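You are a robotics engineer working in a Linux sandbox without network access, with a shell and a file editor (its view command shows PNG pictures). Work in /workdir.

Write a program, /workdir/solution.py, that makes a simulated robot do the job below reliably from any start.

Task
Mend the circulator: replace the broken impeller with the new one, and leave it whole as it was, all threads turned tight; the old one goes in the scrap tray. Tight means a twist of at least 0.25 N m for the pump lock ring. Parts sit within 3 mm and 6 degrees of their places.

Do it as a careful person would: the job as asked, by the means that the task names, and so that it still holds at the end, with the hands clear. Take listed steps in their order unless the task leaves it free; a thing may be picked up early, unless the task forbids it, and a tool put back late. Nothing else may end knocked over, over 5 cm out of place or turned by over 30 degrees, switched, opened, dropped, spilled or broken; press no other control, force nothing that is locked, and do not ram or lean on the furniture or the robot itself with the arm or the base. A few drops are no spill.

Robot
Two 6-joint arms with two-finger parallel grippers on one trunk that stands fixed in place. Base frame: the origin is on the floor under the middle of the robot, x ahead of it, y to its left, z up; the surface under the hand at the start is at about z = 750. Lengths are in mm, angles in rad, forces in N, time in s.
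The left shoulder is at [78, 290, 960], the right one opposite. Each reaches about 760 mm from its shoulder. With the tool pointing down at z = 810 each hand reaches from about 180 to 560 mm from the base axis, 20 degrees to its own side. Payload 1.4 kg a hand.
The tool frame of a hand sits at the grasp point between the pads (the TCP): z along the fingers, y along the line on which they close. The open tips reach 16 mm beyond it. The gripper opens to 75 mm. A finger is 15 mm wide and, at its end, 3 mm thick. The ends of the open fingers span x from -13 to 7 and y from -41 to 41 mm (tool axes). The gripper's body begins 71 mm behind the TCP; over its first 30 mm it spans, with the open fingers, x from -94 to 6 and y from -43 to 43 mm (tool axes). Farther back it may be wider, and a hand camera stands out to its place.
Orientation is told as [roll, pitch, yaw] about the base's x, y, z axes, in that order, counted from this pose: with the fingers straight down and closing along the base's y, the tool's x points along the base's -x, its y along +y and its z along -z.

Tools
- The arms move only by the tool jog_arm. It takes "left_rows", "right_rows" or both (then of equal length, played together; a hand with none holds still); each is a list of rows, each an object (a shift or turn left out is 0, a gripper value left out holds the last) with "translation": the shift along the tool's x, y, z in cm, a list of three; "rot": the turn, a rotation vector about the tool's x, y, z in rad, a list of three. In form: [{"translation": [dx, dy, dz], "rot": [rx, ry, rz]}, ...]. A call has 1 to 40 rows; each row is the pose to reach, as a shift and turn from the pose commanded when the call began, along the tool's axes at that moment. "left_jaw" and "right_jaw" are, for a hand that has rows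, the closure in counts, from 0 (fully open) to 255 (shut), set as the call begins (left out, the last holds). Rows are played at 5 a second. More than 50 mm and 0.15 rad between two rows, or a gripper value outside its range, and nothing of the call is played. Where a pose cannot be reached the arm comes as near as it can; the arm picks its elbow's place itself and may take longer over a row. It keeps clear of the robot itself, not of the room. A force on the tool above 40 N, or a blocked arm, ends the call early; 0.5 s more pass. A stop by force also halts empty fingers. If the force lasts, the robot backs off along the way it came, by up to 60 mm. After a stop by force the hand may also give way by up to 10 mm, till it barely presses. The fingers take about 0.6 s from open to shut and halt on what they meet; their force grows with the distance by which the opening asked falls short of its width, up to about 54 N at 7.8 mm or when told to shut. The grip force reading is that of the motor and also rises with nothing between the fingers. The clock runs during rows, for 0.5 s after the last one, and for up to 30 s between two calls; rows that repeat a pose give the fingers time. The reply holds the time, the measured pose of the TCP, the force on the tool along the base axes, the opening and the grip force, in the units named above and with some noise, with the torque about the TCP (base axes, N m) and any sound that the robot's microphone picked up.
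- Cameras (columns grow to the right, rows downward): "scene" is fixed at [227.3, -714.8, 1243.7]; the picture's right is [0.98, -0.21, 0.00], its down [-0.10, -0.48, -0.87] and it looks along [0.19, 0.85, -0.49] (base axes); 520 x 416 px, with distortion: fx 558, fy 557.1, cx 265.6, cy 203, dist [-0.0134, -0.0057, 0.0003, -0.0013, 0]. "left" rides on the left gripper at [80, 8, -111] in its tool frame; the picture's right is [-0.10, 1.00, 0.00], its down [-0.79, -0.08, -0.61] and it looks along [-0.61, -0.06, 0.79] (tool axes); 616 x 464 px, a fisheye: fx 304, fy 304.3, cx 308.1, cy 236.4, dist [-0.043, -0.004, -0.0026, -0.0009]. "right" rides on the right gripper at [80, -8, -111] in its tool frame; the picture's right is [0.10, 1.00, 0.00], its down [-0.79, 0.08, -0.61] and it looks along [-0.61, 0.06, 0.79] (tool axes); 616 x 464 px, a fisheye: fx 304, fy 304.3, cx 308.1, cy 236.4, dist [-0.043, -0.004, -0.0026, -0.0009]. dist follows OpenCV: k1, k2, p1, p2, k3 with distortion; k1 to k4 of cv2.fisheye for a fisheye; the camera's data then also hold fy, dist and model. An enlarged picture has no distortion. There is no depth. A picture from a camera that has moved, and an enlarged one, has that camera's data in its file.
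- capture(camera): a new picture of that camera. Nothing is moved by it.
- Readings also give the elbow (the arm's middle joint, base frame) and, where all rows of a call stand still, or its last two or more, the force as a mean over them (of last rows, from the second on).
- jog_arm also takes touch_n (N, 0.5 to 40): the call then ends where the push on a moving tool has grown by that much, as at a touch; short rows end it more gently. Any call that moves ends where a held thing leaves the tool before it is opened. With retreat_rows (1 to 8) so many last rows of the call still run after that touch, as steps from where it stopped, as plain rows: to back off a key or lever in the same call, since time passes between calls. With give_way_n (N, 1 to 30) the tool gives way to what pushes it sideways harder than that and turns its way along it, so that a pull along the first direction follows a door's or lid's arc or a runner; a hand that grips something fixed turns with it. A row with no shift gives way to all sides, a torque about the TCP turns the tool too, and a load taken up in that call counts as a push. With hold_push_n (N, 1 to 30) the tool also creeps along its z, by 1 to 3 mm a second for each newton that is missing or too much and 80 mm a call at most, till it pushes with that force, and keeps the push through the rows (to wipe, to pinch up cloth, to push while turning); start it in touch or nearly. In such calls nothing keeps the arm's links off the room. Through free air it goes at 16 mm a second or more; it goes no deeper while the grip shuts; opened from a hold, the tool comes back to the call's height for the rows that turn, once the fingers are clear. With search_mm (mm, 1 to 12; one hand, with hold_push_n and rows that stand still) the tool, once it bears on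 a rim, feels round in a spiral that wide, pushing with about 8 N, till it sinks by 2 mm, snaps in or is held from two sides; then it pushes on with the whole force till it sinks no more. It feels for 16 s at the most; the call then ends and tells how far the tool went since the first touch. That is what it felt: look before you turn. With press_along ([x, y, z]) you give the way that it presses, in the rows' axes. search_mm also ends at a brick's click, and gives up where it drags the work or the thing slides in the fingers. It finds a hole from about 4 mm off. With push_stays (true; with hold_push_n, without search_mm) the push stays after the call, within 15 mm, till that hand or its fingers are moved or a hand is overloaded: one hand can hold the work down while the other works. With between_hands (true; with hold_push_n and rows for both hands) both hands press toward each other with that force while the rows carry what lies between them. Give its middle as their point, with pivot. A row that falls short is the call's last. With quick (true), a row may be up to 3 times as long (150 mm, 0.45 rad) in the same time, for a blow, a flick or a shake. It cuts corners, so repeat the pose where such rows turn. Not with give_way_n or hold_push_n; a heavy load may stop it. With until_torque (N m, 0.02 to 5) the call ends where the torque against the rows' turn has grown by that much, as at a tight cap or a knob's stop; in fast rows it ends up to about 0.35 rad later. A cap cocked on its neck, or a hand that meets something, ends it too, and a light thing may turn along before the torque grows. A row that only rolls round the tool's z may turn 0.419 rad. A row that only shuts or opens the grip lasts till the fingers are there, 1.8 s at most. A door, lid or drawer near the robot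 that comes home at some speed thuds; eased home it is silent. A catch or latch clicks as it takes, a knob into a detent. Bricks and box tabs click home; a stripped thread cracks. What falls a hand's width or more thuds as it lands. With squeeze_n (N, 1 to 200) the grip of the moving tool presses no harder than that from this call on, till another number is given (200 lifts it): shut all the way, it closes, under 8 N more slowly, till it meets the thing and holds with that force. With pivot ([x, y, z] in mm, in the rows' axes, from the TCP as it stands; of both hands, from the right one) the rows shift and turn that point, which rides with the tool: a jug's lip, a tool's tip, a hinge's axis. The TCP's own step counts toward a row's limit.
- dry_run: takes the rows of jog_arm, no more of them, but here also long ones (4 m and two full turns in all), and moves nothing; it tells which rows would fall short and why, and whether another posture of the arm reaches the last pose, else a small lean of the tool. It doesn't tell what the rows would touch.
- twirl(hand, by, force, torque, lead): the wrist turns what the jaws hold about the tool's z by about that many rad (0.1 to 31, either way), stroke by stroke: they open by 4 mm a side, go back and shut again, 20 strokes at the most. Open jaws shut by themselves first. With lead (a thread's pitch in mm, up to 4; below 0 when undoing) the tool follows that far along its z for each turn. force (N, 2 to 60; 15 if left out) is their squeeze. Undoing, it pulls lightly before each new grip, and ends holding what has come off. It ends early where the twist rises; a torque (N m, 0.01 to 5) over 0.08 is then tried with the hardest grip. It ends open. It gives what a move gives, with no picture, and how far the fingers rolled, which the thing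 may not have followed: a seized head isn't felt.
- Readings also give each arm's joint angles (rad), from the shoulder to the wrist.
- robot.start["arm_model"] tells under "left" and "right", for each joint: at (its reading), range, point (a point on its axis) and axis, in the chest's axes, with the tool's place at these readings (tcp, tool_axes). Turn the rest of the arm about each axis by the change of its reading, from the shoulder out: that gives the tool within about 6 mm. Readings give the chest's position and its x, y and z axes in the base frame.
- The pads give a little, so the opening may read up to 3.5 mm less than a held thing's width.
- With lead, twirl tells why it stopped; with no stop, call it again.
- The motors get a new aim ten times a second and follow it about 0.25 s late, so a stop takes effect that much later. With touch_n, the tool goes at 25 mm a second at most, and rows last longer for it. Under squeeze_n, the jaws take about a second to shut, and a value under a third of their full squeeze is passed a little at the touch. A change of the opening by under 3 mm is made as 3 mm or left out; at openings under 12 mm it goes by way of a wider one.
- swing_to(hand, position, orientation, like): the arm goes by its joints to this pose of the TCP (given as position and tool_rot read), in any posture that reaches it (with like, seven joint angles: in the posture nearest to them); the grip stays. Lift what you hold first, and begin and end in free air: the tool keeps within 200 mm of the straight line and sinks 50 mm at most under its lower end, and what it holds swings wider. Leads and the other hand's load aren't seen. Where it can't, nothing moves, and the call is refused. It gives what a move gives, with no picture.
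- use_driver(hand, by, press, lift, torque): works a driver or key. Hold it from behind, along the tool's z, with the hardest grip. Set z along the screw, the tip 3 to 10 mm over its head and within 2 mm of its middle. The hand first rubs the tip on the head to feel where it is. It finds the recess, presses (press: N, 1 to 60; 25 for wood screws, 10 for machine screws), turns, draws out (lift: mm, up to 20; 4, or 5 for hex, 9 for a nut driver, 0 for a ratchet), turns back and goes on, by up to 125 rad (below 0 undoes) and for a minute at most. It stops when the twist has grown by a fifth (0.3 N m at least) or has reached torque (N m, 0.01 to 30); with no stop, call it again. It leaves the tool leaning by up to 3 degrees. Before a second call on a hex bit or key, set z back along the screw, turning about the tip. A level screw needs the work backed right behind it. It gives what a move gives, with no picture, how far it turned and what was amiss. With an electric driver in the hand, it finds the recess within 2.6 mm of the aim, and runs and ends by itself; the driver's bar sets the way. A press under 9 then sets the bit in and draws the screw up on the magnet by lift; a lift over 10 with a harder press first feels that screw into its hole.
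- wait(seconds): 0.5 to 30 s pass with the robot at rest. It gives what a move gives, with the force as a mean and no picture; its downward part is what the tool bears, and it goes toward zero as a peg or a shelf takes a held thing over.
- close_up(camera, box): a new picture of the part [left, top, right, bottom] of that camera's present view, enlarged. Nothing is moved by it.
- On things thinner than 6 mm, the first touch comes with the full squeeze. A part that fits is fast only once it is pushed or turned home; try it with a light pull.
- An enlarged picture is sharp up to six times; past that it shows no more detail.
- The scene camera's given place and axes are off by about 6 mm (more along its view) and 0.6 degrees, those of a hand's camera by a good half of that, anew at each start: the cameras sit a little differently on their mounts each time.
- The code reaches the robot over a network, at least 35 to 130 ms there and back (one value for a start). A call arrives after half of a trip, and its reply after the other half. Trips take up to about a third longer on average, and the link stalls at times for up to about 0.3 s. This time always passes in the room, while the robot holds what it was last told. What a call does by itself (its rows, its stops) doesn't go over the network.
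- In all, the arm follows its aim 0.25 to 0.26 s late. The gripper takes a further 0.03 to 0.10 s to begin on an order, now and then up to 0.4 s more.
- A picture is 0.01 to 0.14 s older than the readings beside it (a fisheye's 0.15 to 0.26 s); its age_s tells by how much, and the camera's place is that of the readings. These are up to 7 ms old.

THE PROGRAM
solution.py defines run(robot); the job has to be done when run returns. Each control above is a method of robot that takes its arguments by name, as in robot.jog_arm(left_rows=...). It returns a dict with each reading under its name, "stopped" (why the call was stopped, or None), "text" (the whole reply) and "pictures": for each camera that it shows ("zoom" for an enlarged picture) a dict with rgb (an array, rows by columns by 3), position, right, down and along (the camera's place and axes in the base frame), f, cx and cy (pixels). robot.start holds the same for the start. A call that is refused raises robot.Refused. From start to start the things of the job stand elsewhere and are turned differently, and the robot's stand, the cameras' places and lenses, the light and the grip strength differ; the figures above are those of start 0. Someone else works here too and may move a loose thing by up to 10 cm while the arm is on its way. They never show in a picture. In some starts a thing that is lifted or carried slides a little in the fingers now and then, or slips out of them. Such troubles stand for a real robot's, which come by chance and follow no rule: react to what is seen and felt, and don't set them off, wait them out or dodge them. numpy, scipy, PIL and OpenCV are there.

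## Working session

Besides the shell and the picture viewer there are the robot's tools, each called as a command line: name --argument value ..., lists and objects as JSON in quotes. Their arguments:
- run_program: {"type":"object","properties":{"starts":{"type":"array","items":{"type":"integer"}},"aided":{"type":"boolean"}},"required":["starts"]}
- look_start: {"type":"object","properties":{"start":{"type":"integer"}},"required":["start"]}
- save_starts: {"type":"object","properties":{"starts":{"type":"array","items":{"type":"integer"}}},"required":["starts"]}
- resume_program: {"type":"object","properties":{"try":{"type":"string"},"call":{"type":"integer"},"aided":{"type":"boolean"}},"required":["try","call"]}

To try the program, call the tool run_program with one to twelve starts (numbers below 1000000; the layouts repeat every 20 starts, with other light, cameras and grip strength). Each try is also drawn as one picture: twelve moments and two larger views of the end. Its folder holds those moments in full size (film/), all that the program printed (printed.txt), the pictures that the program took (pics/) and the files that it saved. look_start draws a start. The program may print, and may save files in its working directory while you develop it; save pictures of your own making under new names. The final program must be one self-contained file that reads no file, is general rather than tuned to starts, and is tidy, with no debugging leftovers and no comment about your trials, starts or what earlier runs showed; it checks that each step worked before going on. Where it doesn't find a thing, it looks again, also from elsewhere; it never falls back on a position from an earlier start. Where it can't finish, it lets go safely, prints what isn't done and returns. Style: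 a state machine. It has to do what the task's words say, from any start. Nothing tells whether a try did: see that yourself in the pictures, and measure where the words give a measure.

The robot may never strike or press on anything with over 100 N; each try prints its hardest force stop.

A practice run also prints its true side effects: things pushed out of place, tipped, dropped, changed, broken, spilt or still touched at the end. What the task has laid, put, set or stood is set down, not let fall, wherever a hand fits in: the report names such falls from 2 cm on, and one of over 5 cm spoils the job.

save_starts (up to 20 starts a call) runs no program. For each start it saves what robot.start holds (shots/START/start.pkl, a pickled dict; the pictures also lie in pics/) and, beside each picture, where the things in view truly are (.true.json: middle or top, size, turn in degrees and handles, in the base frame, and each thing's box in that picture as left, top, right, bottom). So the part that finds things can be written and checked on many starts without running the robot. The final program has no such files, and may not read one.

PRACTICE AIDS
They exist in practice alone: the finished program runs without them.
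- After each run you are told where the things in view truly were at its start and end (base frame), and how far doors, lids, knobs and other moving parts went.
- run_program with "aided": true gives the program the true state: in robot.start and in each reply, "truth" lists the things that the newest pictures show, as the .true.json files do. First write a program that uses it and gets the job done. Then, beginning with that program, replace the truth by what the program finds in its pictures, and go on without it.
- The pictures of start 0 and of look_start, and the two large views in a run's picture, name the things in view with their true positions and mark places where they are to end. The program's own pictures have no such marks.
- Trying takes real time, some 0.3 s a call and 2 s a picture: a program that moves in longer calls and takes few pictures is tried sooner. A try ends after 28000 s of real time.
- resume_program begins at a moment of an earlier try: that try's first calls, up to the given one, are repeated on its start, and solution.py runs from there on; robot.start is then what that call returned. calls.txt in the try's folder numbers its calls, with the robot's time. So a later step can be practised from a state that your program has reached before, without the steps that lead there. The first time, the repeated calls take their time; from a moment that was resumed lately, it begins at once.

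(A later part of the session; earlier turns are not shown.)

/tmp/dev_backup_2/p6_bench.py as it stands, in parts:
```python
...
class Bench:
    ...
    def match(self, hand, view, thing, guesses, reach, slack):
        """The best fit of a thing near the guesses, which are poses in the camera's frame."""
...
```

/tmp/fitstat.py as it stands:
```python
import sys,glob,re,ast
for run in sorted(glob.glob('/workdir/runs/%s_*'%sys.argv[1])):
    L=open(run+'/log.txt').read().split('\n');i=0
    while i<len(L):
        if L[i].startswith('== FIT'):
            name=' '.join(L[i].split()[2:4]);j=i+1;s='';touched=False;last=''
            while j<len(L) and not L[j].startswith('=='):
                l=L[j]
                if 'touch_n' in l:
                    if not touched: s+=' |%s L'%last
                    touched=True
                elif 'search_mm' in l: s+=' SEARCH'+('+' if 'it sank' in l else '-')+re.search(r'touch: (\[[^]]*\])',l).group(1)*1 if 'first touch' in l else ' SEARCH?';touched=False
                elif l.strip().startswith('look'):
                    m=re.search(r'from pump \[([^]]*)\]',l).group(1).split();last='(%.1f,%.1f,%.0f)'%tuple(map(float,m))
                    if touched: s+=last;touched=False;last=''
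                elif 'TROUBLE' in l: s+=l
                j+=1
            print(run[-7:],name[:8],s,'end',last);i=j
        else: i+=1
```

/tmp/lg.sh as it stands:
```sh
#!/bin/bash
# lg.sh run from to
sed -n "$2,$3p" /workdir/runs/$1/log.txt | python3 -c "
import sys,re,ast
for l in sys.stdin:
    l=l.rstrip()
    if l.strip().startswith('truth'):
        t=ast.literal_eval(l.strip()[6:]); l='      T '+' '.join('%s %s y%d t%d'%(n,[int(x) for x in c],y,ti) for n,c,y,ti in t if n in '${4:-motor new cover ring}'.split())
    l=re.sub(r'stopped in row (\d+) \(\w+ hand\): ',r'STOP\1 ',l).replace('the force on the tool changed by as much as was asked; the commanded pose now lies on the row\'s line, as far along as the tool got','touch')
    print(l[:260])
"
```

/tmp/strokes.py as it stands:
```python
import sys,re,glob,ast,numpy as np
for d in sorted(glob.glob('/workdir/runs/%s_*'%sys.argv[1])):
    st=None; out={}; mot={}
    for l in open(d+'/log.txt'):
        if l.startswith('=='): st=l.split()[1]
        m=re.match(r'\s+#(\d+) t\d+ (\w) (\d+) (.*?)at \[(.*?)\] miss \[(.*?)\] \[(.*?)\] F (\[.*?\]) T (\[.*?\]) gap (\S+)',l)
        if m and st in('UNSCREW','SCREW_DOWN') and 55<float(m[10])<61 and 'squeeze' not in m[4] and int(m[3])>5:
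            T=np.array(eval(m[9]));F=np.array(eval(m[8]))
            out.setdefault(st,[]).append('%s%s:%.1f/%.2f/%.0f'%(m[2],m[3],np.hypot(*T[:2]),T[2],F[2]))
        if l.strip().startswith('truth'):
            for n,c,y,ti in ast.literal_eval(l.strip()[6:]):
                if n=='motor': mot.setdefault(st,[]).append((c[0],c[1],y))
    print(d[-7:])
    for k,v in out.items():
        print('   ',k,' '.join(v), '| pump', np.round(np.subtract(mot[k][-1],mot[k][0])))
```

run_program --starts '[40,44,35,42,43,45,47,48,49,50,53,55]' --aided true

```text
start 40: the program ran to its end; ended at 708 s after 424 calls; force stops 0; side effects: none; picture: runs/023_start40/film.png
truly, at the start (base frame, mm): circulator motor middle [446.0, -18.0, 792.0], turned -93.0 degrees; new impeller middle [429.0, 208.0, 772.0], turned 146.0 degrees; pump cover middle [446.0, -18.0, 841.0], turned -93.0 degrees; pump lock ring middle [446.0, -18.0, 828.0], turned -93.0 degrees; scrap top [438.0, -187.0, 754.0], turned -84.0 degrees; impeller board middle [414.0, 181.0, 755.0], turned -79.0 degrees; scrap tray middle [438.0, -187.0, 764.0], turned -84.0 degrees; circulator leaflet middle [638.0, 35.0, 883.0], turned -85.0 degrees
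truly, at the end (base frame, mm): circulator motor middle [446.0, -18.0, 792.0], turned -93.0 degrees; new impeller middle [447.0, -18.0, 828.0], turned 140.0 degrees; pump cover middle [446.0, -18.0, 841.0], turned -105.0 degrees; pump lock ring middle [446.0, -18.0, 828.0], turned 12.0 degrees; broken impeller middle [442.0, -186.0, 768.0], turned -97.0 degrees; scrap top [438.0, -187.0, 754.0], turned -84.0 degrees; impeller board middle [414.0, 181.0, 755.0], turned -79.0 degrees; scrap tray middle [438.0, -187.0, 764.0], turned -84.0 degrees
The circulator has its new impeller and is tight; the old one is in the scrap tray.

start 44: the program ran to its end; ended at 627 s after 384 calls; force stops 0; side effects: none; picture: runs/023_start44/film.png
truly, at the start (base frame, mm): circulator motor middle [373.0, 4.0, 792.0], turned -97.0 degrees; new impeller middle [374.0, 192.0, 772.0], turned -93.0 degrees; pump cover middle [373.0, 4.0, 841.0], turned -97.0 degrees; pump lock ring middle [373.0, 4.0, 828.0], turned -97.0 degrees; scrap top [420.0, -193.0, 754.0], turned -83.0 degrees; scrap tray middle [420.0, -193.0, 764.0], turned -83.0 degrees; impeller board middle [374.0, 192.0, 755.0], turned -93.0 degrees; circulator leaflet middle [632.0, 66.0, 883.0], turned -88.0 degrees
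truly, at the end (base frame, mm): circulator motor middle [373.0, 4.0, 792.0], turned -98.0 degrees; new impeller middle [373.0, 4.0, 828.0], turned -94.0 degrees; pump cover middle [373.0, 4.0, 841.0], turned -95.0 degrees; pump lock ring middle [373.0, 4.0, 828.0], turned 50.0 degrees; broken impeller middle [425.0, -192.0, 768.0], turned -101.0 degrees; scrap top [420.0, -193.0, 754.0], turned -83.0 degrees; impeller board middle [374.0, 192.0, 755.0], turned -93.0 degrees; scrap tray middle [420.0, -193.0, 764.0], turned -83.0 degrees
The circulator has its new impeller and is tight; the old one is in the scrap tray.

start 35: the program ran to its end; ended at 667 s after 418 calls; force stops 0; side effects: none; picture: runs/023_start35/film.png
truly, at the start (base frame, mm): circulator motor middle [333.0, -15.0, 792.0], turned -93.0 degrees; new impeller middle [453.0, 146.0, 772.0], turned -35.0 degrees; pump cover middle [333.0, -15.0, 841.0], turned -93.0 degrees; pump lock ring middle [333.0, -15.0, 828.0], turned -93.0 degrees; scrap top [369.0, -198.0, 754.0], turned -92.0 degrees; scrap tray middle [369.0, -198.0, 764.0], turned -92.0 degrees; impeller board middle [430.0, 166.0, 755.0], turned -84.0 degrees; circulator leaflet middle [675.0, 13.0, 883.0], turned -95.0 degrees
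truly, at the end (base frame, mm): circulator motor middle [333.0, -15.0, 792.0], turned -93.0 degrees; pump cover middle [333.0, -15.0, 841.0], turned -98.0 degrees; pump lock ring middle [333.0, -15.0, 828.0], turned -6.0 degrees; broken impeller middle [372.0, -200.0, 768.0], turned -94.0 degrees; scrap top [369.0, -198.0, 754.0], turned -92.0 degrees; scrap tray middle [369.0, -198.0, 764.0], turned -92.0 degrees; impeller board middle [430.0, 166.0, 755.0], turned -84.0 degrees
SURVEY: the hands do not see the pump in the same place
TAKE: the lock ring has moved
The circulator has its new impeller and is tight; the old one is in the scrap tray.

start 42: the program ran to its end; ended at 702 s after 455 calls; force stops 0; side effects: none; picture: runs/023_start42/film.png
truly, at the start (base frame, mm): circulator motor middle [453.0, -13.0, 792.0], turned -97.0 degrees; new impeller middle [384.0, 154.0, 772.0], turned -23.0 degrees; pump cover middle [453.0, -13.0, 841.0], turned -97.0 degrees; pump lock ring middle [453.0, -13.0, 828.0], turned -97.0 degrees; scrap top [398.0, -193.0, 754.0], turned -80.0 degrees; impeller board middle [369.0, 170.0, 755.0], turned -108.0 degrees; scrap tray middle [398.0, -193.0, 764.0], turned -80.0 degrees; circulator leaflet middle [630.0, 10.0, 883.0], turned -90.0 degrees
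truly, at the end (base frame, mm): circulator motor middle [453.0, -13.0, 792.0], turned -97.0 degrees; new impeller middle [453.0, -13.0, 828.0], turned -58.0 degrees; pump cover middle [453.0, -12.0, 841.0], turned -92.0 degrees; pump lock ring middle [453.0, -13.0, 828.0], turned 13.0 degrees; broken impeller middle [399.0, -196.0, 768.0], turned -97.0 degrees; scrap top [398.0, -193.0, 754.0], turned -80.0 degrees; impeller board middle [369.0, 170.0, 755.0], turned -108.0 degrees; scrap tray middle [398.0, -193.0, 764.0], turned -80.0 degrees
truly, parts that move: pizza box left lid wing turns from 90 (shut) to 0 (open) degrees: 0 at the start, 0 to 0 on the way, 0 at the end; pizza box lid turns from 90 (shut) to 0 (open) degrees: 0 at the start, 0 to 0 on the way, 0 at the end; pizza box back wall turns from 90 (shut) to 0 (open) degrees: -0 at the start, -0 to -0 on the way, -0 at the end
The circulator has its new impeller and is tight; the old one is in the scrap tray.

start 43: the program ran to its end; ended at 597 s after 370 calls; force stops 0; side effects: none; picture: runs/023_start43/film.png
truly, at the start (base frame, mm): circulator motor middle [415.0, -14.0, 792.0], turned -83.0 degrees; new impeller middle [452.0, 173.0, 772.0], turned -102.0 degrees; pump cover middle [415.0, -14.0, 841.0], turned -83.0 degrees; pump lock ring middle [415.0, -14.0, 828.0], turned -83.0 degrees; scrap top [477.0, -192.0, 754.0], turned -89.0 degrees; scrap tray middle [477.0, -192.0, 764.0], turned -89.0 degrees; impeller board middle [469.0, 170.0, 755.0], turned -91.0 degrees
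truly, at the end (base frame, mm): circulator motor middle [415.0, -14.0, 792.0], turned -83.0 degrees; new impeller middle [415.0, -14.0, 828.0], turned -102.0 degrees; pump cover middle [415.0, -14.0, 841.0], turned -75.0 degrees; pump lock ring middle [415.0, -14.0, 828.0], turned -50.0 degrees; broken impeller middle [481.0, -194.0, 768.0], turned -82.0 degrees; scrap top [477.0, -192.0, 754.0], turned -89.0 degrees; scrap tray middle [477.0, -192.0, 764.0], turned -89.0 degrees; impeller board middle [469.0, 170.0, 755.0], turned -91.0 degrees
truly, parts that move: pizza box lid flap turns from 90 (shut) to 0 (open) degrees: 0 at the start, 0 to 0 on the way, 0 at the end; pizza box lid turns from 90 (shut) to 0 (open) degrees: 0 at the start, 0 to 0 on the way, 0 at the end; pizza box left lid wing turns from 90 (shut) to 0 (open) degrees: 0 at the start, 0 to 0 on the way, 0 at the end
The circulator has its new impeller and is tight; the old one is in the scrap tray.

start 45: the program ran to its end; ended at 700 s after 447 calls; force stops 0; side effects: none; picture: runs/023_start45/film.png
truly, at the start (base frame, mm): circulator motor middle [486.0, 34.0, 792.0], turned -87.0 degrees; new impeller middle [428.0, 236.0, 772.0], turned -77.0 degrees; pump cover middle [486.0, 34.0, 841.0], turned -87.0 degrees; pump lock ring middle [486.0, 34.0, 828.0], turned -87.0 degrees; scrap top [384.0, -154.0, 754.0], turned -89.0 degrees; impeller board middle [428.0, 236.0, 755.0], turned -77.0 degrees; scrap tray middle [384.0, -154.0, 764.0], turned -89.0 degrees; circulator leaflet middle [679.0, 73.0, 883.0], turned -93.0 degrees
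truly, at the end (base frame, mm): circulator motor middle [486.0, 34.0, 792.0], turned -87.0 degrees; new impeller middle [486.0, 34.0, 828.0], turned -77.0 degrees; pump cover middle [486.0, 34.0, 841.0], turned -57.0 degrees; pump lock ring middle [486.0, 34.0, 828.0], turned 19.0 degrees; broken impeller middle [386.0, -154.0, 768.0], turned -93.0 degrees; scrap top [384.0, -154.0, 754.0], turned -89.0 degrees; impeller board middle [428.0, 236.0, 755.0], turned -77.0 degrees; scrap tray middle [384.0, -154.0, 764.0], turned -89.0 degrees
The circulator has its new impeller and is tight; the old one is in the scrap tray.

start 47: the program ran to its end; ended at 614 s after 369 calls; force stops 0; side effects: none; picture: runs/023_start47/film.png
truly, at the start (base frame, mm): circulator motor middle [387.0, 99.0, 792.0], turned -97.0 degrees; new impeller middle [425.0, 302.0, 772.0], turned -76.0 degrees; pump cover middle [387.0, 99.0, 841.0], turned -97.0 degrees; pump lock ring middle [387.0, 99.0, 828.0], turned -97.0 degrees; scrap top [401.0, -86.0, 754.0], turned -83.0 degrees; impeller board middle [425.0, 302.0, 755.0], turned -76.0 degrees; scrap tray middle [401.0, -86.0, 764.0], turned -83.0 degrees; circulator leaflet middle [645.0, 142.0, 883.0], turned -104.0 degrees
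truly, at the end (base frame, mm): circulator motor middle [387.0, 98.0, 792.0], turned -97.0 degrees; new impeller middle [387.0, 99.0, 828.0], turned -77.0 degrees; pump cover middle [387.0, 99.0, 841.0], turned -100.0 degrees; pump lock ring middle [387.0, 98.0, 828.0], turned 1.0 degrees; broken impeller middle [404.0, -87.0, 768.0], turned -118.0 degrees; scrap top [401.0, -86.0, 754.0], turned -83.0 degrees; impeller board middle [425.0, 302.0, 755.0], turned -76.0 degrees; scrap tray middle [401.0, -86.0, 764.0], turned -83.0 degrees
The circulator has its new impeller and is tight; the old one is in the scrap tray.

start 48: the program ran to its end; ended at 633 s after 376 calls; force stops 0; side effects: none; picture: runs/023_start48/film.png
truly, at the start (base frame, mm): circulator motor middle [393.0, 3.0, 792.0], turned -85.0 degrees; new impeller middle [465.0, 189.0, 772.0], turned -93.0 degrees; pump cover middle [393.0, 3.0, 841.0], turned -85.0 degrees; pump lock ring middle [393.0, 3.0, 828.0], turned -85.0 degrees; scrap top [471.0, -189.0, 754.0], turned -105.0 degrees; impeller board middle [465.0, 189.0, 755.0], turned -93.0 degrees; scrap tray middle [471.0, -189.0, 764.0], turned -105.0 degrees
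truly, at the end (base frame, mm): circulator motor middle [393.0, 3.0, 792.0], turned -85.0 degrees; new impeller middle [393.0, 3.0, 828.0], turned -94.0 degrees; pump cover middle [393.0, 4.0, 841.0], turned -81.0 degrees; pump lock ring middle [393.0, 3.0, 828.0], turned 108.0 degrees; broken impeller middle [470.0, -191.0, 768.0], turned -84.0 degrees; scrap top [471.0, -189.0, 754.0], turned -105.0 degrees; scrap tray middle [471.0, -189.0, 764.0], turned -105.0 degrees; impeller board middle [465.0, 189.0, 755.0], turned -93.0 degrees
The circulator has its new impeller and is tight; the old one is in the scrap tray.

start 49: the program ran to its end; ended at 667 s after 422 calls; force stops 0; side effects: none; picture: runs/023_start49/film.png
truly, at the start (base frame, mm): circulator motor middle [477.0, -56.0, 792.0], turned -75.0 degrees; new impeller middle [421.0, 129.0, 772.0], turned -90.0 degrees; pump cover middle [477.0, -56.0, 841.0], turned -75.0 degrees; pump lock ring middle [477.0, -56.0, 828.0], turned -75.0 degrees; scrap top [373.0, -228.0, 754.0], turned -90.0 degrees; scrap tray middle [373.0, -228.0, 764.0], turned -90.0 degrees; impeller board middle [421.0, 129.0, 755.0], turned -90.0 degrees; circulator leaflet middle [685.0, -32.0, 883.0], turned -92.0 degrees
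truly, at the end (base frame, mm): circulator motor middle [477.0, -56.0, 792.0], turned -75.0 degrees; new impeller middle [477.0, -56.0, 828.0], turned -109.0 degrees; pump cover middle [478.0, -56.0, 841.0], turned -76.0 degrees; pump lock ring middle [477.0, -56.0, 828.0], turned 27.0 degrees; broken impeller middle [371.0, -228.0, 768.0], turned -75.0 degrees; scrap top [373.0, -228.0, 754.0], turned -90.0 degrees; scrap tray middle [373.0, -228.0, 764.0], turned -90.0 degrees; impeller board middle [421.0, 129.0, 755.0], turned -90.0 degrees
The circulator has its new impeller and is tight; the old one is in the scrap tray.

start 50: the program ran to its end; ended at 596 s after 362 calls; force stops 0; side effects: none; picture: runs/023_start50/film.png
truly, at the start (base frame, mm): circulator motor middle [358.0, 92.0, 792.0], turned -77.0 degrees; new impeller middle [398.0, 253.0, 772.0], turned 153.0 degrees; pump cover middle [358.0, 92.0, 841.0], turned -77.0 degrees; pump lock ring middle [358.0, 92.0, 828.0], turned -77.0 degrees; broken impeller middle [358.0, 92.0, 828.0], turned -77.0 degrees; scrap top [359.0, -96.0, 754.0], turned -86.0 degrees; scrap tray middle [359.0, -96.0, 764.0], turned -86.0 degrees; impeller board middle [421.0, 272.0, 755.0], turned -106.0 degrees; circulator leaflet middle [640.0, 117.0, 883.0], turned -88.0 degrees
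truly, at the end (base frame, mm): circulator motor middle [358.0, 92.0, 792.0], turned -77.0 degrees; pump cover middle [358.0, 92.0, 841.0], turned -83.0 degrees; pump lock ring middle [358.0, 92.0, 828.0], turned 22.0 degrees; broken impeller middle [362.0, -100.0, 768.0], turned -76.0 degrees; scrap top [359.0, -96.0, 754.0], turned -86.0 degrees; impeller board middle [421.0, 272.0, 755.0], turned -106.0 degrees; scrap tray middle [359.0, -96.0, 764.0], turned -86.0 degrees
truly, parts that move: pizza box left lid wing turns from 90 (shut) to 0 (open) degrees: 0 at the start, 0 to 0 on the way, 0 at the end
The circulator has its new impeller and is tight; the old one is in the scrap tray.

start 53: the program ran to its end; ended at 645 s after 409 calls; force stops 0; side effects: none; picture: runs/023_start53/film.png
truly, at the start (base frame, mm): circulator motor middle [438.0, 39.0, 792.0], turned -94.0 degrees; new impeller middle [437.0, 243.0, 772.0], turned -162.0 degrees; pump cover middle [437.0, 39.0, 841.0], turned -94.0 degrees; pump lock ring middle [437.0, 39.0, 828.0], turned -94.0 degrees; scrap top [441.0, -134.0, 754.0], turned -85.0 degrees; impeller board middle [425.0, 226.0, 755.0], turned -83.0 degrees; scrap tray middle [441.0, -134.0, 764.0], turned -85.0 degrees; circulator leaflet middle [680.0, 70.0, 883.0], turned -84.0 degrees
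truly, at the end (base frame, mm): circulator motor middle [438.0, 39.0, 792.0], turned -94.0 degrees; new impeller middle [438.0, 39.0, 828.0], turned -162.0 degrees; pump cover middle [438.0, 39.0, 841.0], turned -95.0 degrees; pump lock ring middle [438.0, 39.0, 828.0], turned 7.0 degrees; broken impeller middle [442.0, -132.0, 768.0], turned -107.0 degrees; scrap top [441.0, -134.0, 754.0], turned -85.0 degrees; impeller board middle [425.0, 226.0, 755.0], turned -83.0 degrees; scrap tray middle [441.0, -134.0, 764.0], turned -85.0 degrees
The circulator has its new impeller and is tight; the old one is in the scrap tray.

start 55: the program ran to its end; ended at 668 s after 418 calls; force stops 0; side effects: none; picture: runs/023_start55/film.png
truly, at the start (base frame, mm): circulator motor middle [333.0, -15.0, 792.0], turned -93.0 degrees; new impeller middle [453.0, 146.0, 772.0], turned -35.0 degrees; pump cover middle [333.0, -15.0, 841.0], turned -93.0 degrees; pump lock ring middle [333.0, -15.0, 828.0], turned -93.0 degrees; scrap top [369.0, -198.0, 754.0], turned -92.0 degrees; scrap tray middle [369.0, -198.0, 764.0], turned -92.0 degrees; impeller board middle [430.0, 166.0, 755.0], turned -84.0 degrees; circulator leaflet middle [675.0, 13.0, 883.0], turned -95.0 degrees
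truly, at the end (base frame, mm): circulator motor middle [333.0, -15.0, 792.0], turned -93.0 degrees; new impeller middle [333.0, -15.0, 828.0], turned -34.0 degrees; pump cover middle [332.0, -15.0, 841.0], turned -93.0 degrees; pump lock ring middle [333.0, -15.0, 828.0], turned -6.0 degrees; broken impeller middle [372.0, -199.0, 768.0], turned -92.0 degrees; scrap top [369.0, -198.0, 754.0], turned -92.0 degrees; scrap tray middle [369.0, -198.0, 764.0], turned -92.0 degrees; impeller board middle [430.0, 166.0, 755.0], turned -84.0 degrees
truly, parts that move: pizza box lid flap turns from 90 (shut) to 0 (open) degrees: 0 at the start, 0 to 0 on the way, 0 at the end; pizza box lid turns from 90 (shut) to 0 (open) degrees: 0 at the start, 0 to 0 on the way, 0 at the end; pizza box left lid wing turns from 90 (shut) to 0 (open) degrees: 0 at the start, 0 to 0 on the way, 0 at the end
TAKE: the new impeller has moved
The circulator has its new impeller and is tight; the old one is in the scrap tray.
```

```bash
cd /workdir; python3 /tmp/events.py 023; python3 /tmp/strokes.py 023; python3 /tmp/fitstat.py 023; /tmp/lg.sh 023_start35 1 45 "motor"
```

```text
===== 023_start35
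   #5 SURVEY None call 0  TROUBLE the hands do not see the pump in the same place
   #164 SCRAP old impeller  moved broken [ 366. -190.  873.] [ 372. -200.  768.] tilt 0
   #248 TAKE lock ring call moved ring [315. 129. 758.] [312. 199. 758.] tilt 0
   #248 TAKE lock ring call TROUBLE the lock ring has moved
   #409 TIGHTEN None call 4 twists [0.0, 0.24, 0.34, 0.43, 0.51, 0.61]
===== 023_start40
   #178 SCRAP old impeller  moved broken [ 443. -187.  873.] [ 442. -186.  768.] tilt 0
   #415 TIGHTEN None call 4 twists [0.0, 0.16, 0.32, 0.4, 0.52, 0.65]
===== 023_start42
   #178 SCRAP old impeller  moved broken [ 397. -186.  878.] [ 399. -196.  768.] tilt 0
   #446 TIGHTEN None call 4 twists [0.0, 0.29, 0.39, 0.47, 0.57]
===== 023_start43
   #151 SCRAP old impeller  moved broken [ 464. -190.  872.] [ 481. -194.  768.] tilt 0
   #361 TIGHTEN None call 3 twists [0.0, 0.23, 0.42, 0.46, 0.55]
===== 023_start44
   #159 SCRAP old impeller  moved broken [ 417. -191.  869.] [ 425. -192.  768.] tilt 0
   #375 TIGHTEN None call 3 twists [0.0, 0.26, 0.29, 0.44, 0.58]
===== 023_start45
   #184 SCRAP old impeller  moved broken [ 380. -147.  875.] [ 386. -154.  768.] tilt 0
   #438 TIGHTEN None call 4 twists [0.0, 0.08, 0.25, 0.38, 0.41, 0.55]
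===== 023_start47
   #147 SCRAP old impeller  moved broken [403. -84. 872.] [404. -87. 768.] tilt 0
   #359 TIGHTEN None call 3 twists [0.0, 0.23, 0.4, 0.44, 0.56]
===== 023_start48
   #158 SCRAP old impeller  moved broken [ 482. -188.  875.] [ 470. -191.  768.] tilt 0
   #367 TIGHTEN None call 3 twists [0.0, 0.16, 0.34, 0.48, 0.57]
===== 023_start49
   #178 SCRAP old impeller  moved broken [ 368. -224.  871.] [ 371. -228.  768.] tilt 0
   #413 TIGHTEN None call 4 twists [0.0, 0.24, 0.38, 0.46, 0.55]
===== 023_start50
   #149 SCRAP old impeller  moved broken [358. -92. 872.] [ 362. -100.  768.] tilt 0
   #353 TIGHTEN None call 3 twists [0.0, 0.24, 0.36, 0.45, 0.59]
===== 023_start53
   #169 SCRAP old impeller  moved broken [ 439. -130.  874.] [ 442. -132.  768.] tilt 0
   #400 TIGHTEN None call 3 twists [0.0, 0.19, 0.32, 0.45, 0.56]
===== 023_start55
   #158 SCRAP old impeller  moved broken [ 371. -193.  872.] [ 372. -199.  768.] tilt 0
   #166 TAKE new impeller c moved new [453. 146. 772.] [431. 166. 772.] tilt 0
   #166 TAKE new impeller c TROUBLE the new impeller has moved
   #409 TIGHTEN None call 4 twists [0.0, 0.26, 0.36, 0.44, 0.5, 0.58]
start35
    UNSCREW l18:0.1/-0.07/2 l18:0.8/0.01/-1 l18:0.2/0.01/1 l18:0.2/-0.01/0 l18:0.1/-0.03/2 l18:0.3/-0.06/-1 l18:0.2/-0.04/1 l18:0.1/-0.06/1 l18:0.0/0.02/1 l10:0.0/0.00/-0 | pump [0. 0. 0.]
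    SCREW_DOWN l18:0.2/0.03/2 l18:0.1/0.03/4 l18:0.3/0.06/1 l18:0.2/0.05/1 l18:0.2/0.02/-0 l18:0.1/0.07/1 l34:0.1/0.04/1 l34:0.0/-0.05/1 | pump [0. 0. 0.]
start40
    UNSCREW r15:0.2/-0.01/1 r15:0.4/-0.03/-1 r15:0.1/0.01/1 r15:0.2/-0.07/1 r15:0.3/-0.04/0 r15:0.1/-0.03/1 r15:0.2/-0.01/0 r15:0.1/-0.03/0 r15:0.0/-0.04/1 r15:0.0/0.00/-0 r15:0.0/-0.01/1 r10:0.0/-0.01/-2 | pump [0. 0. 0.]
    SCREW_DOWN r15:0.5/0.05/-0 r15:0.2/0.00/-1 r15:0.4/-0.03/0 r15:0.1/0.01/-0 r15:0.1/0.01/0 r15:0.4/0.05/3 r15:0.4/0.05/-0 r15:0.2/-0.01/2 r29:0.0/-0.06/1 | pump [0. 0. 0.]
start42
    UNSCREW r15:0.2/-0.03/0 r15:0.1/-0.07/1 r15:0.5/-0.03/0 r15:0.3/-0.07/-1 r15:0.1/-0.01/2 r15:0.4/-0.05/0 r15:0.1/-0.03/-0 r15:0.1/-0.06/0 r15:0.3/-0.05/0 r15:0.0/0.05/-0 r15:0.1/-0.03/1 r10:0.0/-0.01/-1 | pump [0. 0. 0.]
    SCREW_DOWN r16:0.1/0.05/-0 r16:0.4/0.02/1 r16:0.1/0.03/1 r16:0.5/-0.01/0 r16:0.4/0.02/1 r16:0.3/0.04/0 r16:0.5/-0.01/1 r30:0.3/0.02/-0 r30:0.3/-0.02/1 | pump [0. 0. 0.]
start43
    UNSCREW r19:0.1/-0.06/1 r19:0.2/-0.07/1 r19:0.0/-0.03/0 r19:0.2/-0.05/0 r19:0.1/-0.03/0 r19:0.1/-0.06/0 r19:0.1/-0.02/1 r19:0.0/-0.01/-1 r10:0.0/-0.02/-0 | pump [0. 0. 0.]
    SCREW_DOWN r19:0.4/0.05/1 r19:0.3/-0.01/0 r19:0.1/0.01/0 r19:0.4/0.01/-0 r19:0.2/0.00/2 r19:0.2/0.07/4 r37:0.4/-0.08/0 | pump [0. 0. 0.]
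start44
    UNSCREW l19:0.1/-0.02/1 l19:0.9/0.01/2 l19:0.2/-0.04/1 l19:0.0/-0.05/-1 l19:0.1/-0.03/2 l19:0.3/-0.03/-0 l19:0.4/-0.04/1 l19:0.0/0.02/1 l19:0.0/0.00/0 l10:0.0/0.01/-1 | pump [0. 0. 0.]
    SCREW_DOWN l19:0.0/0.05/3 l19:0.2/0.04/2 l19:0.1/0.03/-0 l19:0.1/0.05/2 l19:0.0/-0.02/1 l36:0.2/-0.03/2 l36:0.1/-0.07/0 | pump [0. 0. 0.]
start45
    UNSCREW l15:0.6/-0.03/-0 l15:0.5/-0.06/0 l15:0.3/-0.03/0 l15:0.1/-0.01/0 l15:0.4/-0.06/-0 l15:0.3/0.02/-1 l15:0.4/-0.04/0 l15:0.5/-0.05/-1 l15:0.1/-0.05/-0 l15:0.0/0.03/-0 l15:0.1/-0.03/1 l10:0.1/0.02/-0 | pump [0. 0. 0.]
    SCREW_DOWN l14:0.1/0.05/-0 l14:0.1/0.02/0 l14:0.1/0.05/1 l14:0.0/0.03/0 l14:0.0/0.03/0 l14:0.2/0.04/0 l14:0.0/0.03/-1 l14:0.3/0.01/0 l14:0.1/0.00/1 l26:0.2/0.03/0 l26:0.2/-0.09/0 | pump [0. 0. 0.]
start47
    UNSCREW l20:0.7/-0.02/-0 l20:0.2/-0.01/-0 l20:0.1/-0.08/1 l20:0.4/-0.03/-0 l20:0.1/-0.04/-1 l20:0.0/-0.06/1 l20:0.1/-0.07/2 l20:0.0/-0.01/0 l10:0.0/0.02/-1 | pump [ 0. -1.  0.]
    SCREW_DOWN l20:0.1/0.06/1 l20:0.2/0.00/2 l20:0.2/0.04/0 l20:0.3/0.00/2 l20:0.0/-0.01/1 l39:0.2/0.12/1 l39:0.1/-0.02/-0 | pump [0. 0. 0.]
start48
    UNSCREW l19:1.0/-0.06/0 l19:0.2/-0.03/0 l19:0.2/-0.04/-1 l19:0.3/-0.04/-0 l19:0.2/-0.06/1 l19:0.2/-0.08/-0 l19:0.4/-0.02/-0 l19:0.0/0.00/0 l19:0.0/-0.04/-1 l10:0.1/-0.01/-1 | pump [0. 0. 0.]
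    SCREW_DOWN l19:0.2/0.02/1 l19:0.1/0.09/0 l19:0.2/0.03/0 l19:0.1/0.08/-0 l19:0.1/0.09/0 l37:0.2/0.03/1 l37:0.1/0.00/0 | pump [0. 0. 0.]
start49
    UNSCREW r17:0.5/-0.04/-1 r17:0.2/0.02/-0 r17:0.3/-0.05/-1 r17:0.2/-0.03/-0 r17:0.1/-0.03/0 r17:0.1/-0.03/1 r17:0.2/-0.04/-0 r17:0.4/-0.04/2 r17:0.3/-0.02/1 r17:0.1/0.03/2 r10:0.0/-0.05/-0 | pump [0. 0. 0.]
    SCREW_DOWN r17:0.1/0.02/1 r17:0.4/0.01/0 r17:0.3/0.05/0 r17:0.1/0.05/-1 r17:0.1/0.05/0 r17:0.5/-0.04/-1 r17:0.0/-0.03/0 r32:0.2/0.02/2 r32:0.1/-0.06/0 | pump [0. 0. 0.]
start50
    UNSCREW l20:0.8/-0.05/-0 l20:0.2/-0.10/-0 l20:0.1/-0.05/0 l20:0.4/-0.01/0 l20:0.3/-0.06/1 l20:0.4/-0.01/0 l20:0.1/-0.04/0 l20:0.0/0.01/0 l10:0.0/0.01/-0 | pump [0. 0. 0.]
    SCREW_DOWN l20:0.4/0.04/-0 l20:0.1/0.05/-0 l20:0.2/0.09/1 l20:0.2/0.04/-0 l20:0.1/0.06/2 l39:0.1/0.05/2 l39:0.1/-0.08/0 | pump [0. 0. 0.]
start53
    UNSCREW l17:0.8/-0.02/-0 l17:0.1/-0.05/-0 l17:0.5/0.02/0 l17:0.3/-0.01/-0 l17:0.3/-0.04/0 l17:0.2/0.01/0 l17:0.3/-0.01/-0 l17:0.3/0.01/0 l17:0.1/-0.01/1 l17:0.0/-0.01/-0 l10:0.0/-0.02/-0 | pump [0. 0. 0.]
    SCREW_DOWN l17:0.5/0.09/1 l17:0.1/0.05/0 l17:0.3/0.05/2 l17:0.1/0.06/0 l17:0.2/-0.02/-0 l17:0.0/0.00/0 l17:0.5/0.08/1 l32:0.2/0.04/0 l32:0.4/-0.03/-0 | pump [0. 0. 0.]
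start55
    UNSCREW l18:0.8/-0.01/-1 l18:0.3/0.00/-0 l18:0.5/-0.01/0 l18:0.1/-0.01/1 l18:0.2/0.02/0 l18:0.4/-0.05/0 l18:0.1/-0.03/-0 l18:0.1/-0.05/-1 l18:0.0/0.00/1 l10:0.0/0.02/-0 | pump [0. 0. 1.]
    SCREW_DOWN l18:0.1/0.08/1 l18:0.1/0.00/1 l18:0.3/0.06/0 l18:0.1/0.05/2 l18:0.2/0.04/2 l18:0.2/0.04/2 l34:0.1/-0.03/1 l34:0.1/-0.03/0 | pump [0. 0. 0.]
start35 new impe  |(-0.2,0.2,92) L(-0.5,0.6,65) end (0.0,0.5,63)
start35 cover ca  |(-0.6,1.4,89) L(-0.3,0.8,74) end (-1.0,0.7,74)
start35 lock rin  |(0.8,2.0,88) L(0.6,-1.6,84) |(-0.4,0.3,88) L(-0.2,0.0,78) end (0.0,0.1,77)
start40 new impe  |(0.1,-1.2,87) L(-0.8,0.4,65) end (0.0,0.1,62)
start40 cover ca  |(1.2,1.3,83) L(0.2,0.2,74) end (-0.3,0.3,74)
start40 lock rin  |(0.2,-0.5,89) L(0.4,-0.2,83) SEARCH-[0.1, 0.1, -0.2] | L(-0.2,-0.0,79) end (-0.3,0.1,77)
start42 new impe  |(0.8,-0.9,84) L(-0.2,-0.5,65) end (0.0,-0.6,64)
start42 cover ca  |(0.3,-0.9,83) L(0.2,-0.4,74) end (-0.1,-0.4,74)
start42 lock rin  |(0.2,0.7,90) L(0.4,1.0,83) |(0.3,-0.8,85) L(1.0,-0.1,85) |(0.8,-0.5,87) L(-0.1,0.2,78) end (-0.3,0.2,77)
start43 new impe  |(1.5,1.3,88) L(-1.3,0.5,66) end (0.0,0.2,63)
start43 cover ca  |(-0.5,-0.3,82) L(0.3,0.1,75) end (-0.0,0.1,74)
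start43 lock rin  |(-0.3,-0.8,88) L(-0.4,-0.4,78) end (0.3,0.0,77)
start44 new impe  |(0.7,0.1,86) L(-1.1,0.5,65) end (-0.0,-0.2,63)
start44 cover ca  |(0.4,0.8,82) L(-0.8,0.5,75) end (-1.4,0.4,74)
start44 lock rin  |(-1.3,1.8,86) L(-0.4,0.0,78) end (0.1,-0.0,77)
start45 new impe  |(-0.7,-1.5,93) L(0.3,0.5,66) end (0.0,0.3,64)
start45 cover ca  |(0.5,0.8,83) L(-0.1,0.8,75) end (-0.3,0.8,74)
start45 lock rin  |(-0.5,-0.6,87) L(-0.5,-0.3,79) end (0.0,0.1,77)
start47 new impe  |(-0.4,-1.2,87) L(0.1,0.1,65) end (-0.0,-0.1,64)
start47 cover ca  |(0.2,-0.8,83) L(-0.2,-0.2,74) end (-0.3,-0.6,74)
start47 lock rin  |(-0.4,0.4,88) L(-0.0,0.1,78) end (0.0,-0.0,77)
start48 new impe  |(0.1,-0.2,87) L(-0.7,0.4,65) end (0.0,0.2,63)
start48 cover ca  |(0.4,-0.4,84) L(-0.2,0.7,75) end (-1.0,0.6,74)
start48 lock rin  |(-0.7,-1.3,96) L(-0.6,-0.2,78) end (-0.1,0.1,77)
start49 new impe  |(0.0,-0.6,93) L(0.3,-0.6,85) SEARCH+[-1.1, -0.2, -17.8] | L(0.5,-0.4,64) end (0.1,-0.5,64)
start49 cover ca  |(0.2,-0.2,85) L(0.2,-0.1,75) end (-0.2,-0.2,74)
start49 lock rin  |(-2.0,-0.9,87) L(-0.6,-0.2,78) end (-0.2,0.1,77)
start50 new impe  |(-0.0,-0.5,87) L(-0.3,0.2,64) end (0.0,0.1,63)
start50 cover ca  |(0.2,-0.2,84) L(0.4,-0.2,74) end (-0.3,-0.3,74)
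start50 lock rin  |(0.3,0.1,88) L(-0.0,-0.1,78) end (-0.1,0.1,77)
start53 new impe  |(-0.9,0.1,88) L(-0.7,0.6,65) end (0.0,0.2,63)
start53 cover ca  |(0.3,0.3,84) L(0.2,0.3,75) end (-0.3,0.4,74)
start53 lock rin  |(-0.6,0.1,84) L(-0.6,-0.3,78) end (0.0,0.1,77)
start55 new impe  |(-0.8,-0.9,87) L(0.5,-2.5,85) |(-0.7,0.1,83) L(-0.5,0.7,65) end (0.0,0.3,64)
start55 cover ca  |(-0.3,0.1,81) L(-0.3,0.1,74) end (-0.8,0.3,74)
start55 lock rin  |(0.3,-0.4,93) L(0.7,-0.6,84) | L(-0.1,-0.1,78) end (0.1,-0.1,77)
== SURVEY None call 0 t0
      #1 t3 l 11  at [250.  329.2 979.7] miss [ 0.  -0.8 -0.3] [ 0.3  0.1 -0.1] F [0.8, -0.5, 0.3] T [0.02, 0.03, 0.0] gap 75.1 lee 0.28
      #2 t4 r 5  at [ 300.1 -140.5 1001.3] miss [ 0.1 -0.5  1.3] [ 0.3  0.3 -0.3] F [0.5, 0.8, 0.8] T [0.03, -0.02, 0.01] gap 75.1 lee 0.41
   calibrate right 0.96 [ 5.34 -3.15 -2.62]
   fit 1 (001) pump 0.96 384
   pump placed [342.52  -9.68 750.  ] [  0.     0.   -95.17]
      #4 t13 r 10  at [ 250.2 -330.8  981. ] miss [ 0.2 -0.8  1. ] [-0.4 -0.7  0. ] F [-0.3, -1.1, 0.6] T [0.0, -0.03, 0.01] gap 75.1 lee 0.28
      #5 t15 l 10  at [ 297.7  140.  1000.6] miss [-2.3  0.   0.6] [-0.4  0.2 -0.1] F [0.4, 0.3, 0.0] T [-0.01, -0.03, 0.0] gap 75.1 lee 0.42
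   calibrate left 0.98 [ 1.58 -1.62  4.34]
   fit 2 (002) pump 0.73 38
   pump placed [ 250.05 -201.86  750.  ] [ -0.     0.   -55.14]
   registered right [   1.69 -188.83   -2.9 ] [-1.93  0.64 40.02]
   registered left [ -1.69 188.83 -90.08] [ -7.19  -5.59 -62.77]
   TROUBLE the hands do not see the pump in the same place
== RECOVER None call 6 t15
== SURVEY None call 6 t15
      #7 t24 l 10  at [251.6 331.8 981.1] miss [1.6 1.8 1.1] [ 0.3 -0.9  0.3] F [0.0, 0.0, 1.0] T [-0.01, 0.0, 0.03] gap 75.1 lee 0.29
      #8 t26 r 10  at [ 297.8 -140.3  996.6] miss [-2.2 -0.3 -3.4] [0.2 0.6 0.2] F [-0.1, -0.7, -0.5] T [0.04, 0.02, 0.03] gap 75.1 lee 0.43
   fit 3 (003) pump 0.97 381
   pump placed [342.    -9.75 750.  ] [  0.     0.   -95.13]
      #10 t34 r 10  at [ 253.3 -330.   982.7] miss [3.3 0.  2.7] [-0.4 -0.6 -0.1] F [0.6, 0.6, -0.1] T [0.0, -0.01, -0.03] gap 75.1 lee 0.28
      #11 t36 l 10  at [297.7 139.4 999. ] miss [-2.3 -0.6 -1. ] [-0.2  0.6  0.1] F [-0.7, 0.4, 0.5] T [-0.01, 0.02, -0.03] gap 75.1 lee 0.41
   fit 4 (004) pump 0.87 392
   pump placed [336.33 -17.76 750.  ] [  0.     0.   -92.66]
   registered right [ 0.01 -9.81 -2.55] [-1.64  1.33  2.47]
   registered left [-0.01  9.81 -5.53] [3.41 1.1  0.7 ]
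   fit 5 (003) scrap tray 0.85 218
   fit 6 (003) new impeller 0.85 151
== CHOOSE None call 12 t36
== UNSCREW lock ring call 12 t36
   plan left 0.2 0.0
      #13 t51 l 10  at [336.3 -20.1 908.8] miss [ 2.9 -2.3  0.8] [-0.5 -0.6 -0.2] F [-0.2, 1.3, 0.2] T [0.01, -0.04, 0.01] gap 75.1 lee 0.47
   fit 7 (007) pump 0.35 146
   fit 8 (007) pump 0.97 408
   fit 9 (007) lock ring 0.94 163
   look lock ring from pump [-0.16 -0.02 70.24] tilt [-0.23 -0.17] in tool [25.77  0.08 85.91] error [ 6.6  10.72 -4.63] [4.72 0.77 0.3 ]
      T motor [333, -15, 792] y-93 t0
      #15 t55 l 12  at [335.7 -13.9 907.3] miss [ 0.4  1.1 -0.7] [0.5 0.3 0.3] F [0.8, 0.4, -0.5] T [-0.03, -0.02, 0.06] gap 75.1 lee 0.50
      #16 t56 l 3  at [334.4 -13.3 883.6] miss [-0.9  1.7  4.2] [-0.1 -0.1  0.1] F [0.2, 0.8, 0.2] T [0.01, -0.01, 0.01] gap 75.1 lee 0.55
      #17 t57 l 2  at [335.8 -15.3 875.2] miss [ 0.5 -0.3 -0.2] [ 0.1  0.1 -0.1] F [-0.1, -0.1, 0.2] T [0.0, 0.01, 0.0] gap 75.1 lee 0.55
   fit 10 (010) pump 0.99 461
   fit 11 (010) lock ring 0.87 144
   look lock ring from pump [ 0.04  0.05 70.3 ] tilt [-0.02  0.24] in tool [ 6.   -3.57 54.88] error [ 9.38 13.76 -4.49] [4.78 1.05 0.44]
      T motor [333, -15, 792] y-93 t0
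      #19 t59 l 2  at [336.6 -14.7 862.1] miss [1.  0.  0.7] [ 0.1  0.1 -0.3] F [-0.3, 0.3, 0.8] T [0.02, -0.01, 0.03] gap 75.1 lee 0.57
```

View /workdir/runs/023_start35/fit_002.jpg

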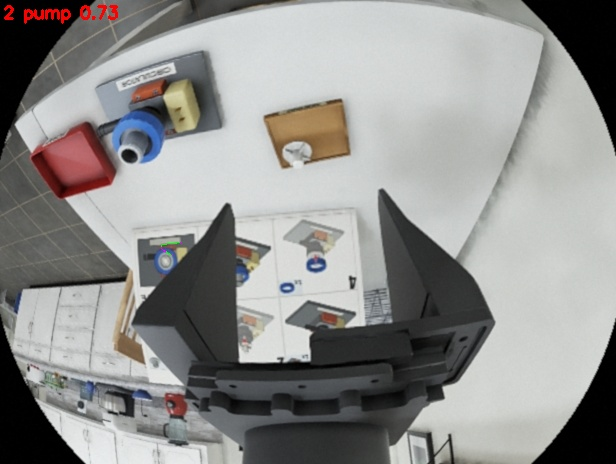

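```bash
cd /workdir; cat dev/lib.py; cat > /tmp/counts.py <<'E'
import sys,re,glob,numpy as np,collections
S=collections.defaultdict(list)
for d in sorted(glob.glob('/workdir/runs/02[13]_*')):
    for l in open(d+'/log.txt'):
        m=re.match(r'\s+fit \d+ \(\d+\) (.*) (\S+) (\d+)$',l)
        if m: S[m[1]].append((float(m[2]),int(m[3]),d[-11:],l.strip()))
for k,v in S.items():
    ok=[x for x in v if x[0]*min(x[1]/40,1)>0.6]
    print(k,len(v),len(ok),'share pct',np.percentile([x[0] for x in ok],[0,1,5,50]),'count pct',np.percentile([x[1] for x in ok],[0,1,5,50]))
    print('   ',[x for x in sorted(ok,key=lambda x:x[1])[:4]])
E
python3 /tmp/counts.py
```

```text
import sys,os,glob
_here='/workdir/dev/'
def parts(upto=9):
    return [f for f in sorted(glob.glob(_here+'p[0-9]_*.py')) if int(os.path.basename(f)[1])<=upto]
for _f in parts(int(os.environ.get('UPTO',9))): exec(compile(open(_f).read(),_f,'exec'))
exec(open(_here+'util.py').read())
pump 1294 1275 share pct [0.66   0.7774 0.84   0.93  ] count pct [ 38.   336.48 355.   405.  ]
    [(0.73, 38, '023_start35', 'fit 2 (002) pump 0.73 38'), (0.84, 279, '021_start46', 'fit 122 (121) pump 0.84 279'), (0.71, 286, '021_start41', 'fit 1 (001) pump 0.71 286'), (0.66, 314, '023_start40', 'fit 92 (092) pump 0.66 314')]
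scrap tray 73 73 share pct [0.73   0.7372 0.766  0.93  ] count pct [167.   168.44 190.2  227.  ]
    [(0.75, 167, '023_start43', 'fit 39 (039) scrap tray 0.75 167'), (0.73, 169, '021_start29', 'fit 45 (045) scrap tray 0.73 169'), (0.74, 172, '023_start49', 'fit 45 (045) scrap tray 0.74 172'), (0.81, 183, '021_start30', 'fit 40 (040) scrap tray 0.81 183')]
new impeller 283 269 share pct [0.72   0.7268 0.76   0.87  ] count pct [ 39.    44.04  62.   122.  ]
    [(0.91, 39, '023_start49', 'fit 59 (059) new impeller 0.91 39'), (0.82, 40, '021_start34', 'fit 57 (057) new impeller 0.82 40'), (0.88, 42, '021_start33', 'fit 50 (048) new impeller 0.88 42'), (0.88, 45, '021_start37', 'fit 67 (067) new impeller 0.88 45')]
lock ring 878 870 share pct [0.73 0.74 0.77 0.91] count pct [101.   116.69 130.   149.  ]
    [(0.83, 101, '023_start45', 'fit 87 (087) lock ring 0.83 101'), (0.82, 106, '023_start40', 'fit 91 (091) lock ring 0.82 106'), (0.84, 107, '023_start45', 'fit 85 (085) lock ring 0.84 107'), (0.82, 111, '021_start29', 'fit 110 (110) lock ring 0.82 111')]
cover 311 311 share pct [0.75  0.781 0.81  0.91 ] count pct [169.  172.1 178.  191. ]
    [(0.75, 169, '021_start30', 'fit 69 (068) cover 0.75 169'), (0.75, 170, '021_start30', 'fit 28 (027) cover 0.75 170'), (0.76, 172, '021_start36', 'fit 72 (071) cover 0.76 172'), (0.92, 172, '023_start43', 'fit 62 (062) cover 0.92 172')]
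old impeller 120 120 share pct [0.73   0.7376 0.7995 0.89  ] count pct [ 66.    66.76  85.9  100.  ]
    [(0.73, 66, '021_start41', 'fit 38 (037) old impeller 0.73 66'), (0.73, 66, '023_start45', 'fit 44 (043) old impeller 0.73 66'), (0.77, 70, '021_start34', 'fit 38 (037) old impeller 0.77 70'), (0.79, 73, '021_start33', 'fit 42 (041) old impeller 0.79 73')]
```

```bash
cd /workdir; cat dev/util.py; nproc
```

```text
import json,cv2,numpy as np,pickle,glob
def load(path):
    d=json.load(open(path[:-4]+'.json'))
    d={k:(np.array(v,float) if isinstance(v,list) else v) for k,v in d.items()}
    d['rgb']=cv2.imread(path)[...,::-1].copy()
    return d
def truths(i):
    T={}
    for cam in ['scene','left','right']:
        for t in json.load(open(f'/workdir/shots/{i}/pics/000_{cam}.true.json'))['things']: T[t['name']]=t
    return T
def start(i): return pickle.load(open(f'/workdir/shots/{i}/start.pkl','rb'))
def overlay(v,scale=2,crop=None,size=None,text=''):
    rows,now,normals,miss,matched,weight=v.debug
    im=cv2.resize(v.rgb.astype(np.uint8),None,fx=scale,fy=scale,interpolation=cv2.INTER_CUBIC)
    for p,k in zip(now,matched): cv2.circle(im,tuple(int(round(x)) for x in (p+.5)*scale-.5),1,(0,255,0) if k else (255,0,255),-1)
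    if crop:
        c=((now.min(0)+now.max(0))/2*scale).astype(int);h=int(np.ptp(now,axis=0).max()*scale/2+crop)
        im=cv2.getRectSubPix(im,(2*h,2*h),(float(c[0]),float(c[1])))
    if size: im=cv2.resize(im,(size,size),interpolation=cv2.INTER_AREA)
    cv2.putText(im,text,(3,16),0,.55,(255,0,0),2)
    return im
def sheet(ims,cols,out='/tmp/m.png'):
    ims=list(ims)
    while len(ims)%cols: ims.append(np.zeros_like(ims[0]))
    cv2.imwrite(out,np.vstack([np.hstack(ims[i:i+cols]) for i in range(0,len(ims),cols)])[...,::-1])
np.set_printoptions(precision=2,suppress=True,linewidth=200)
def records(path):
    out=[]
    with open(path,'rb') as f:
        while True:
            try: out.append(pickle.load(f))
            except EOFError: return out
def picture_of(run,call):
    calls=[int(l.split()[0]) for l in open(run+'/calls.txt') if l.split()[-1] in ('capture','close_up')]
    files=[f for f in sorted(glob.glob(run+'/pics/*.png'),key=lambda f:int(f.split('/')[-1].split('_')[0])) if '/000_' not in f]
    return files[calls.index(call)-len(calls)]
def replay(run,rec):
    b=Bench();h=Hand.__new__(Hand);named=dev_load(rec,b,[h])
    f=picture_of(run,rec['calls'])
    return b,h,View(load(f)),named[rec['thing']]
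2
```

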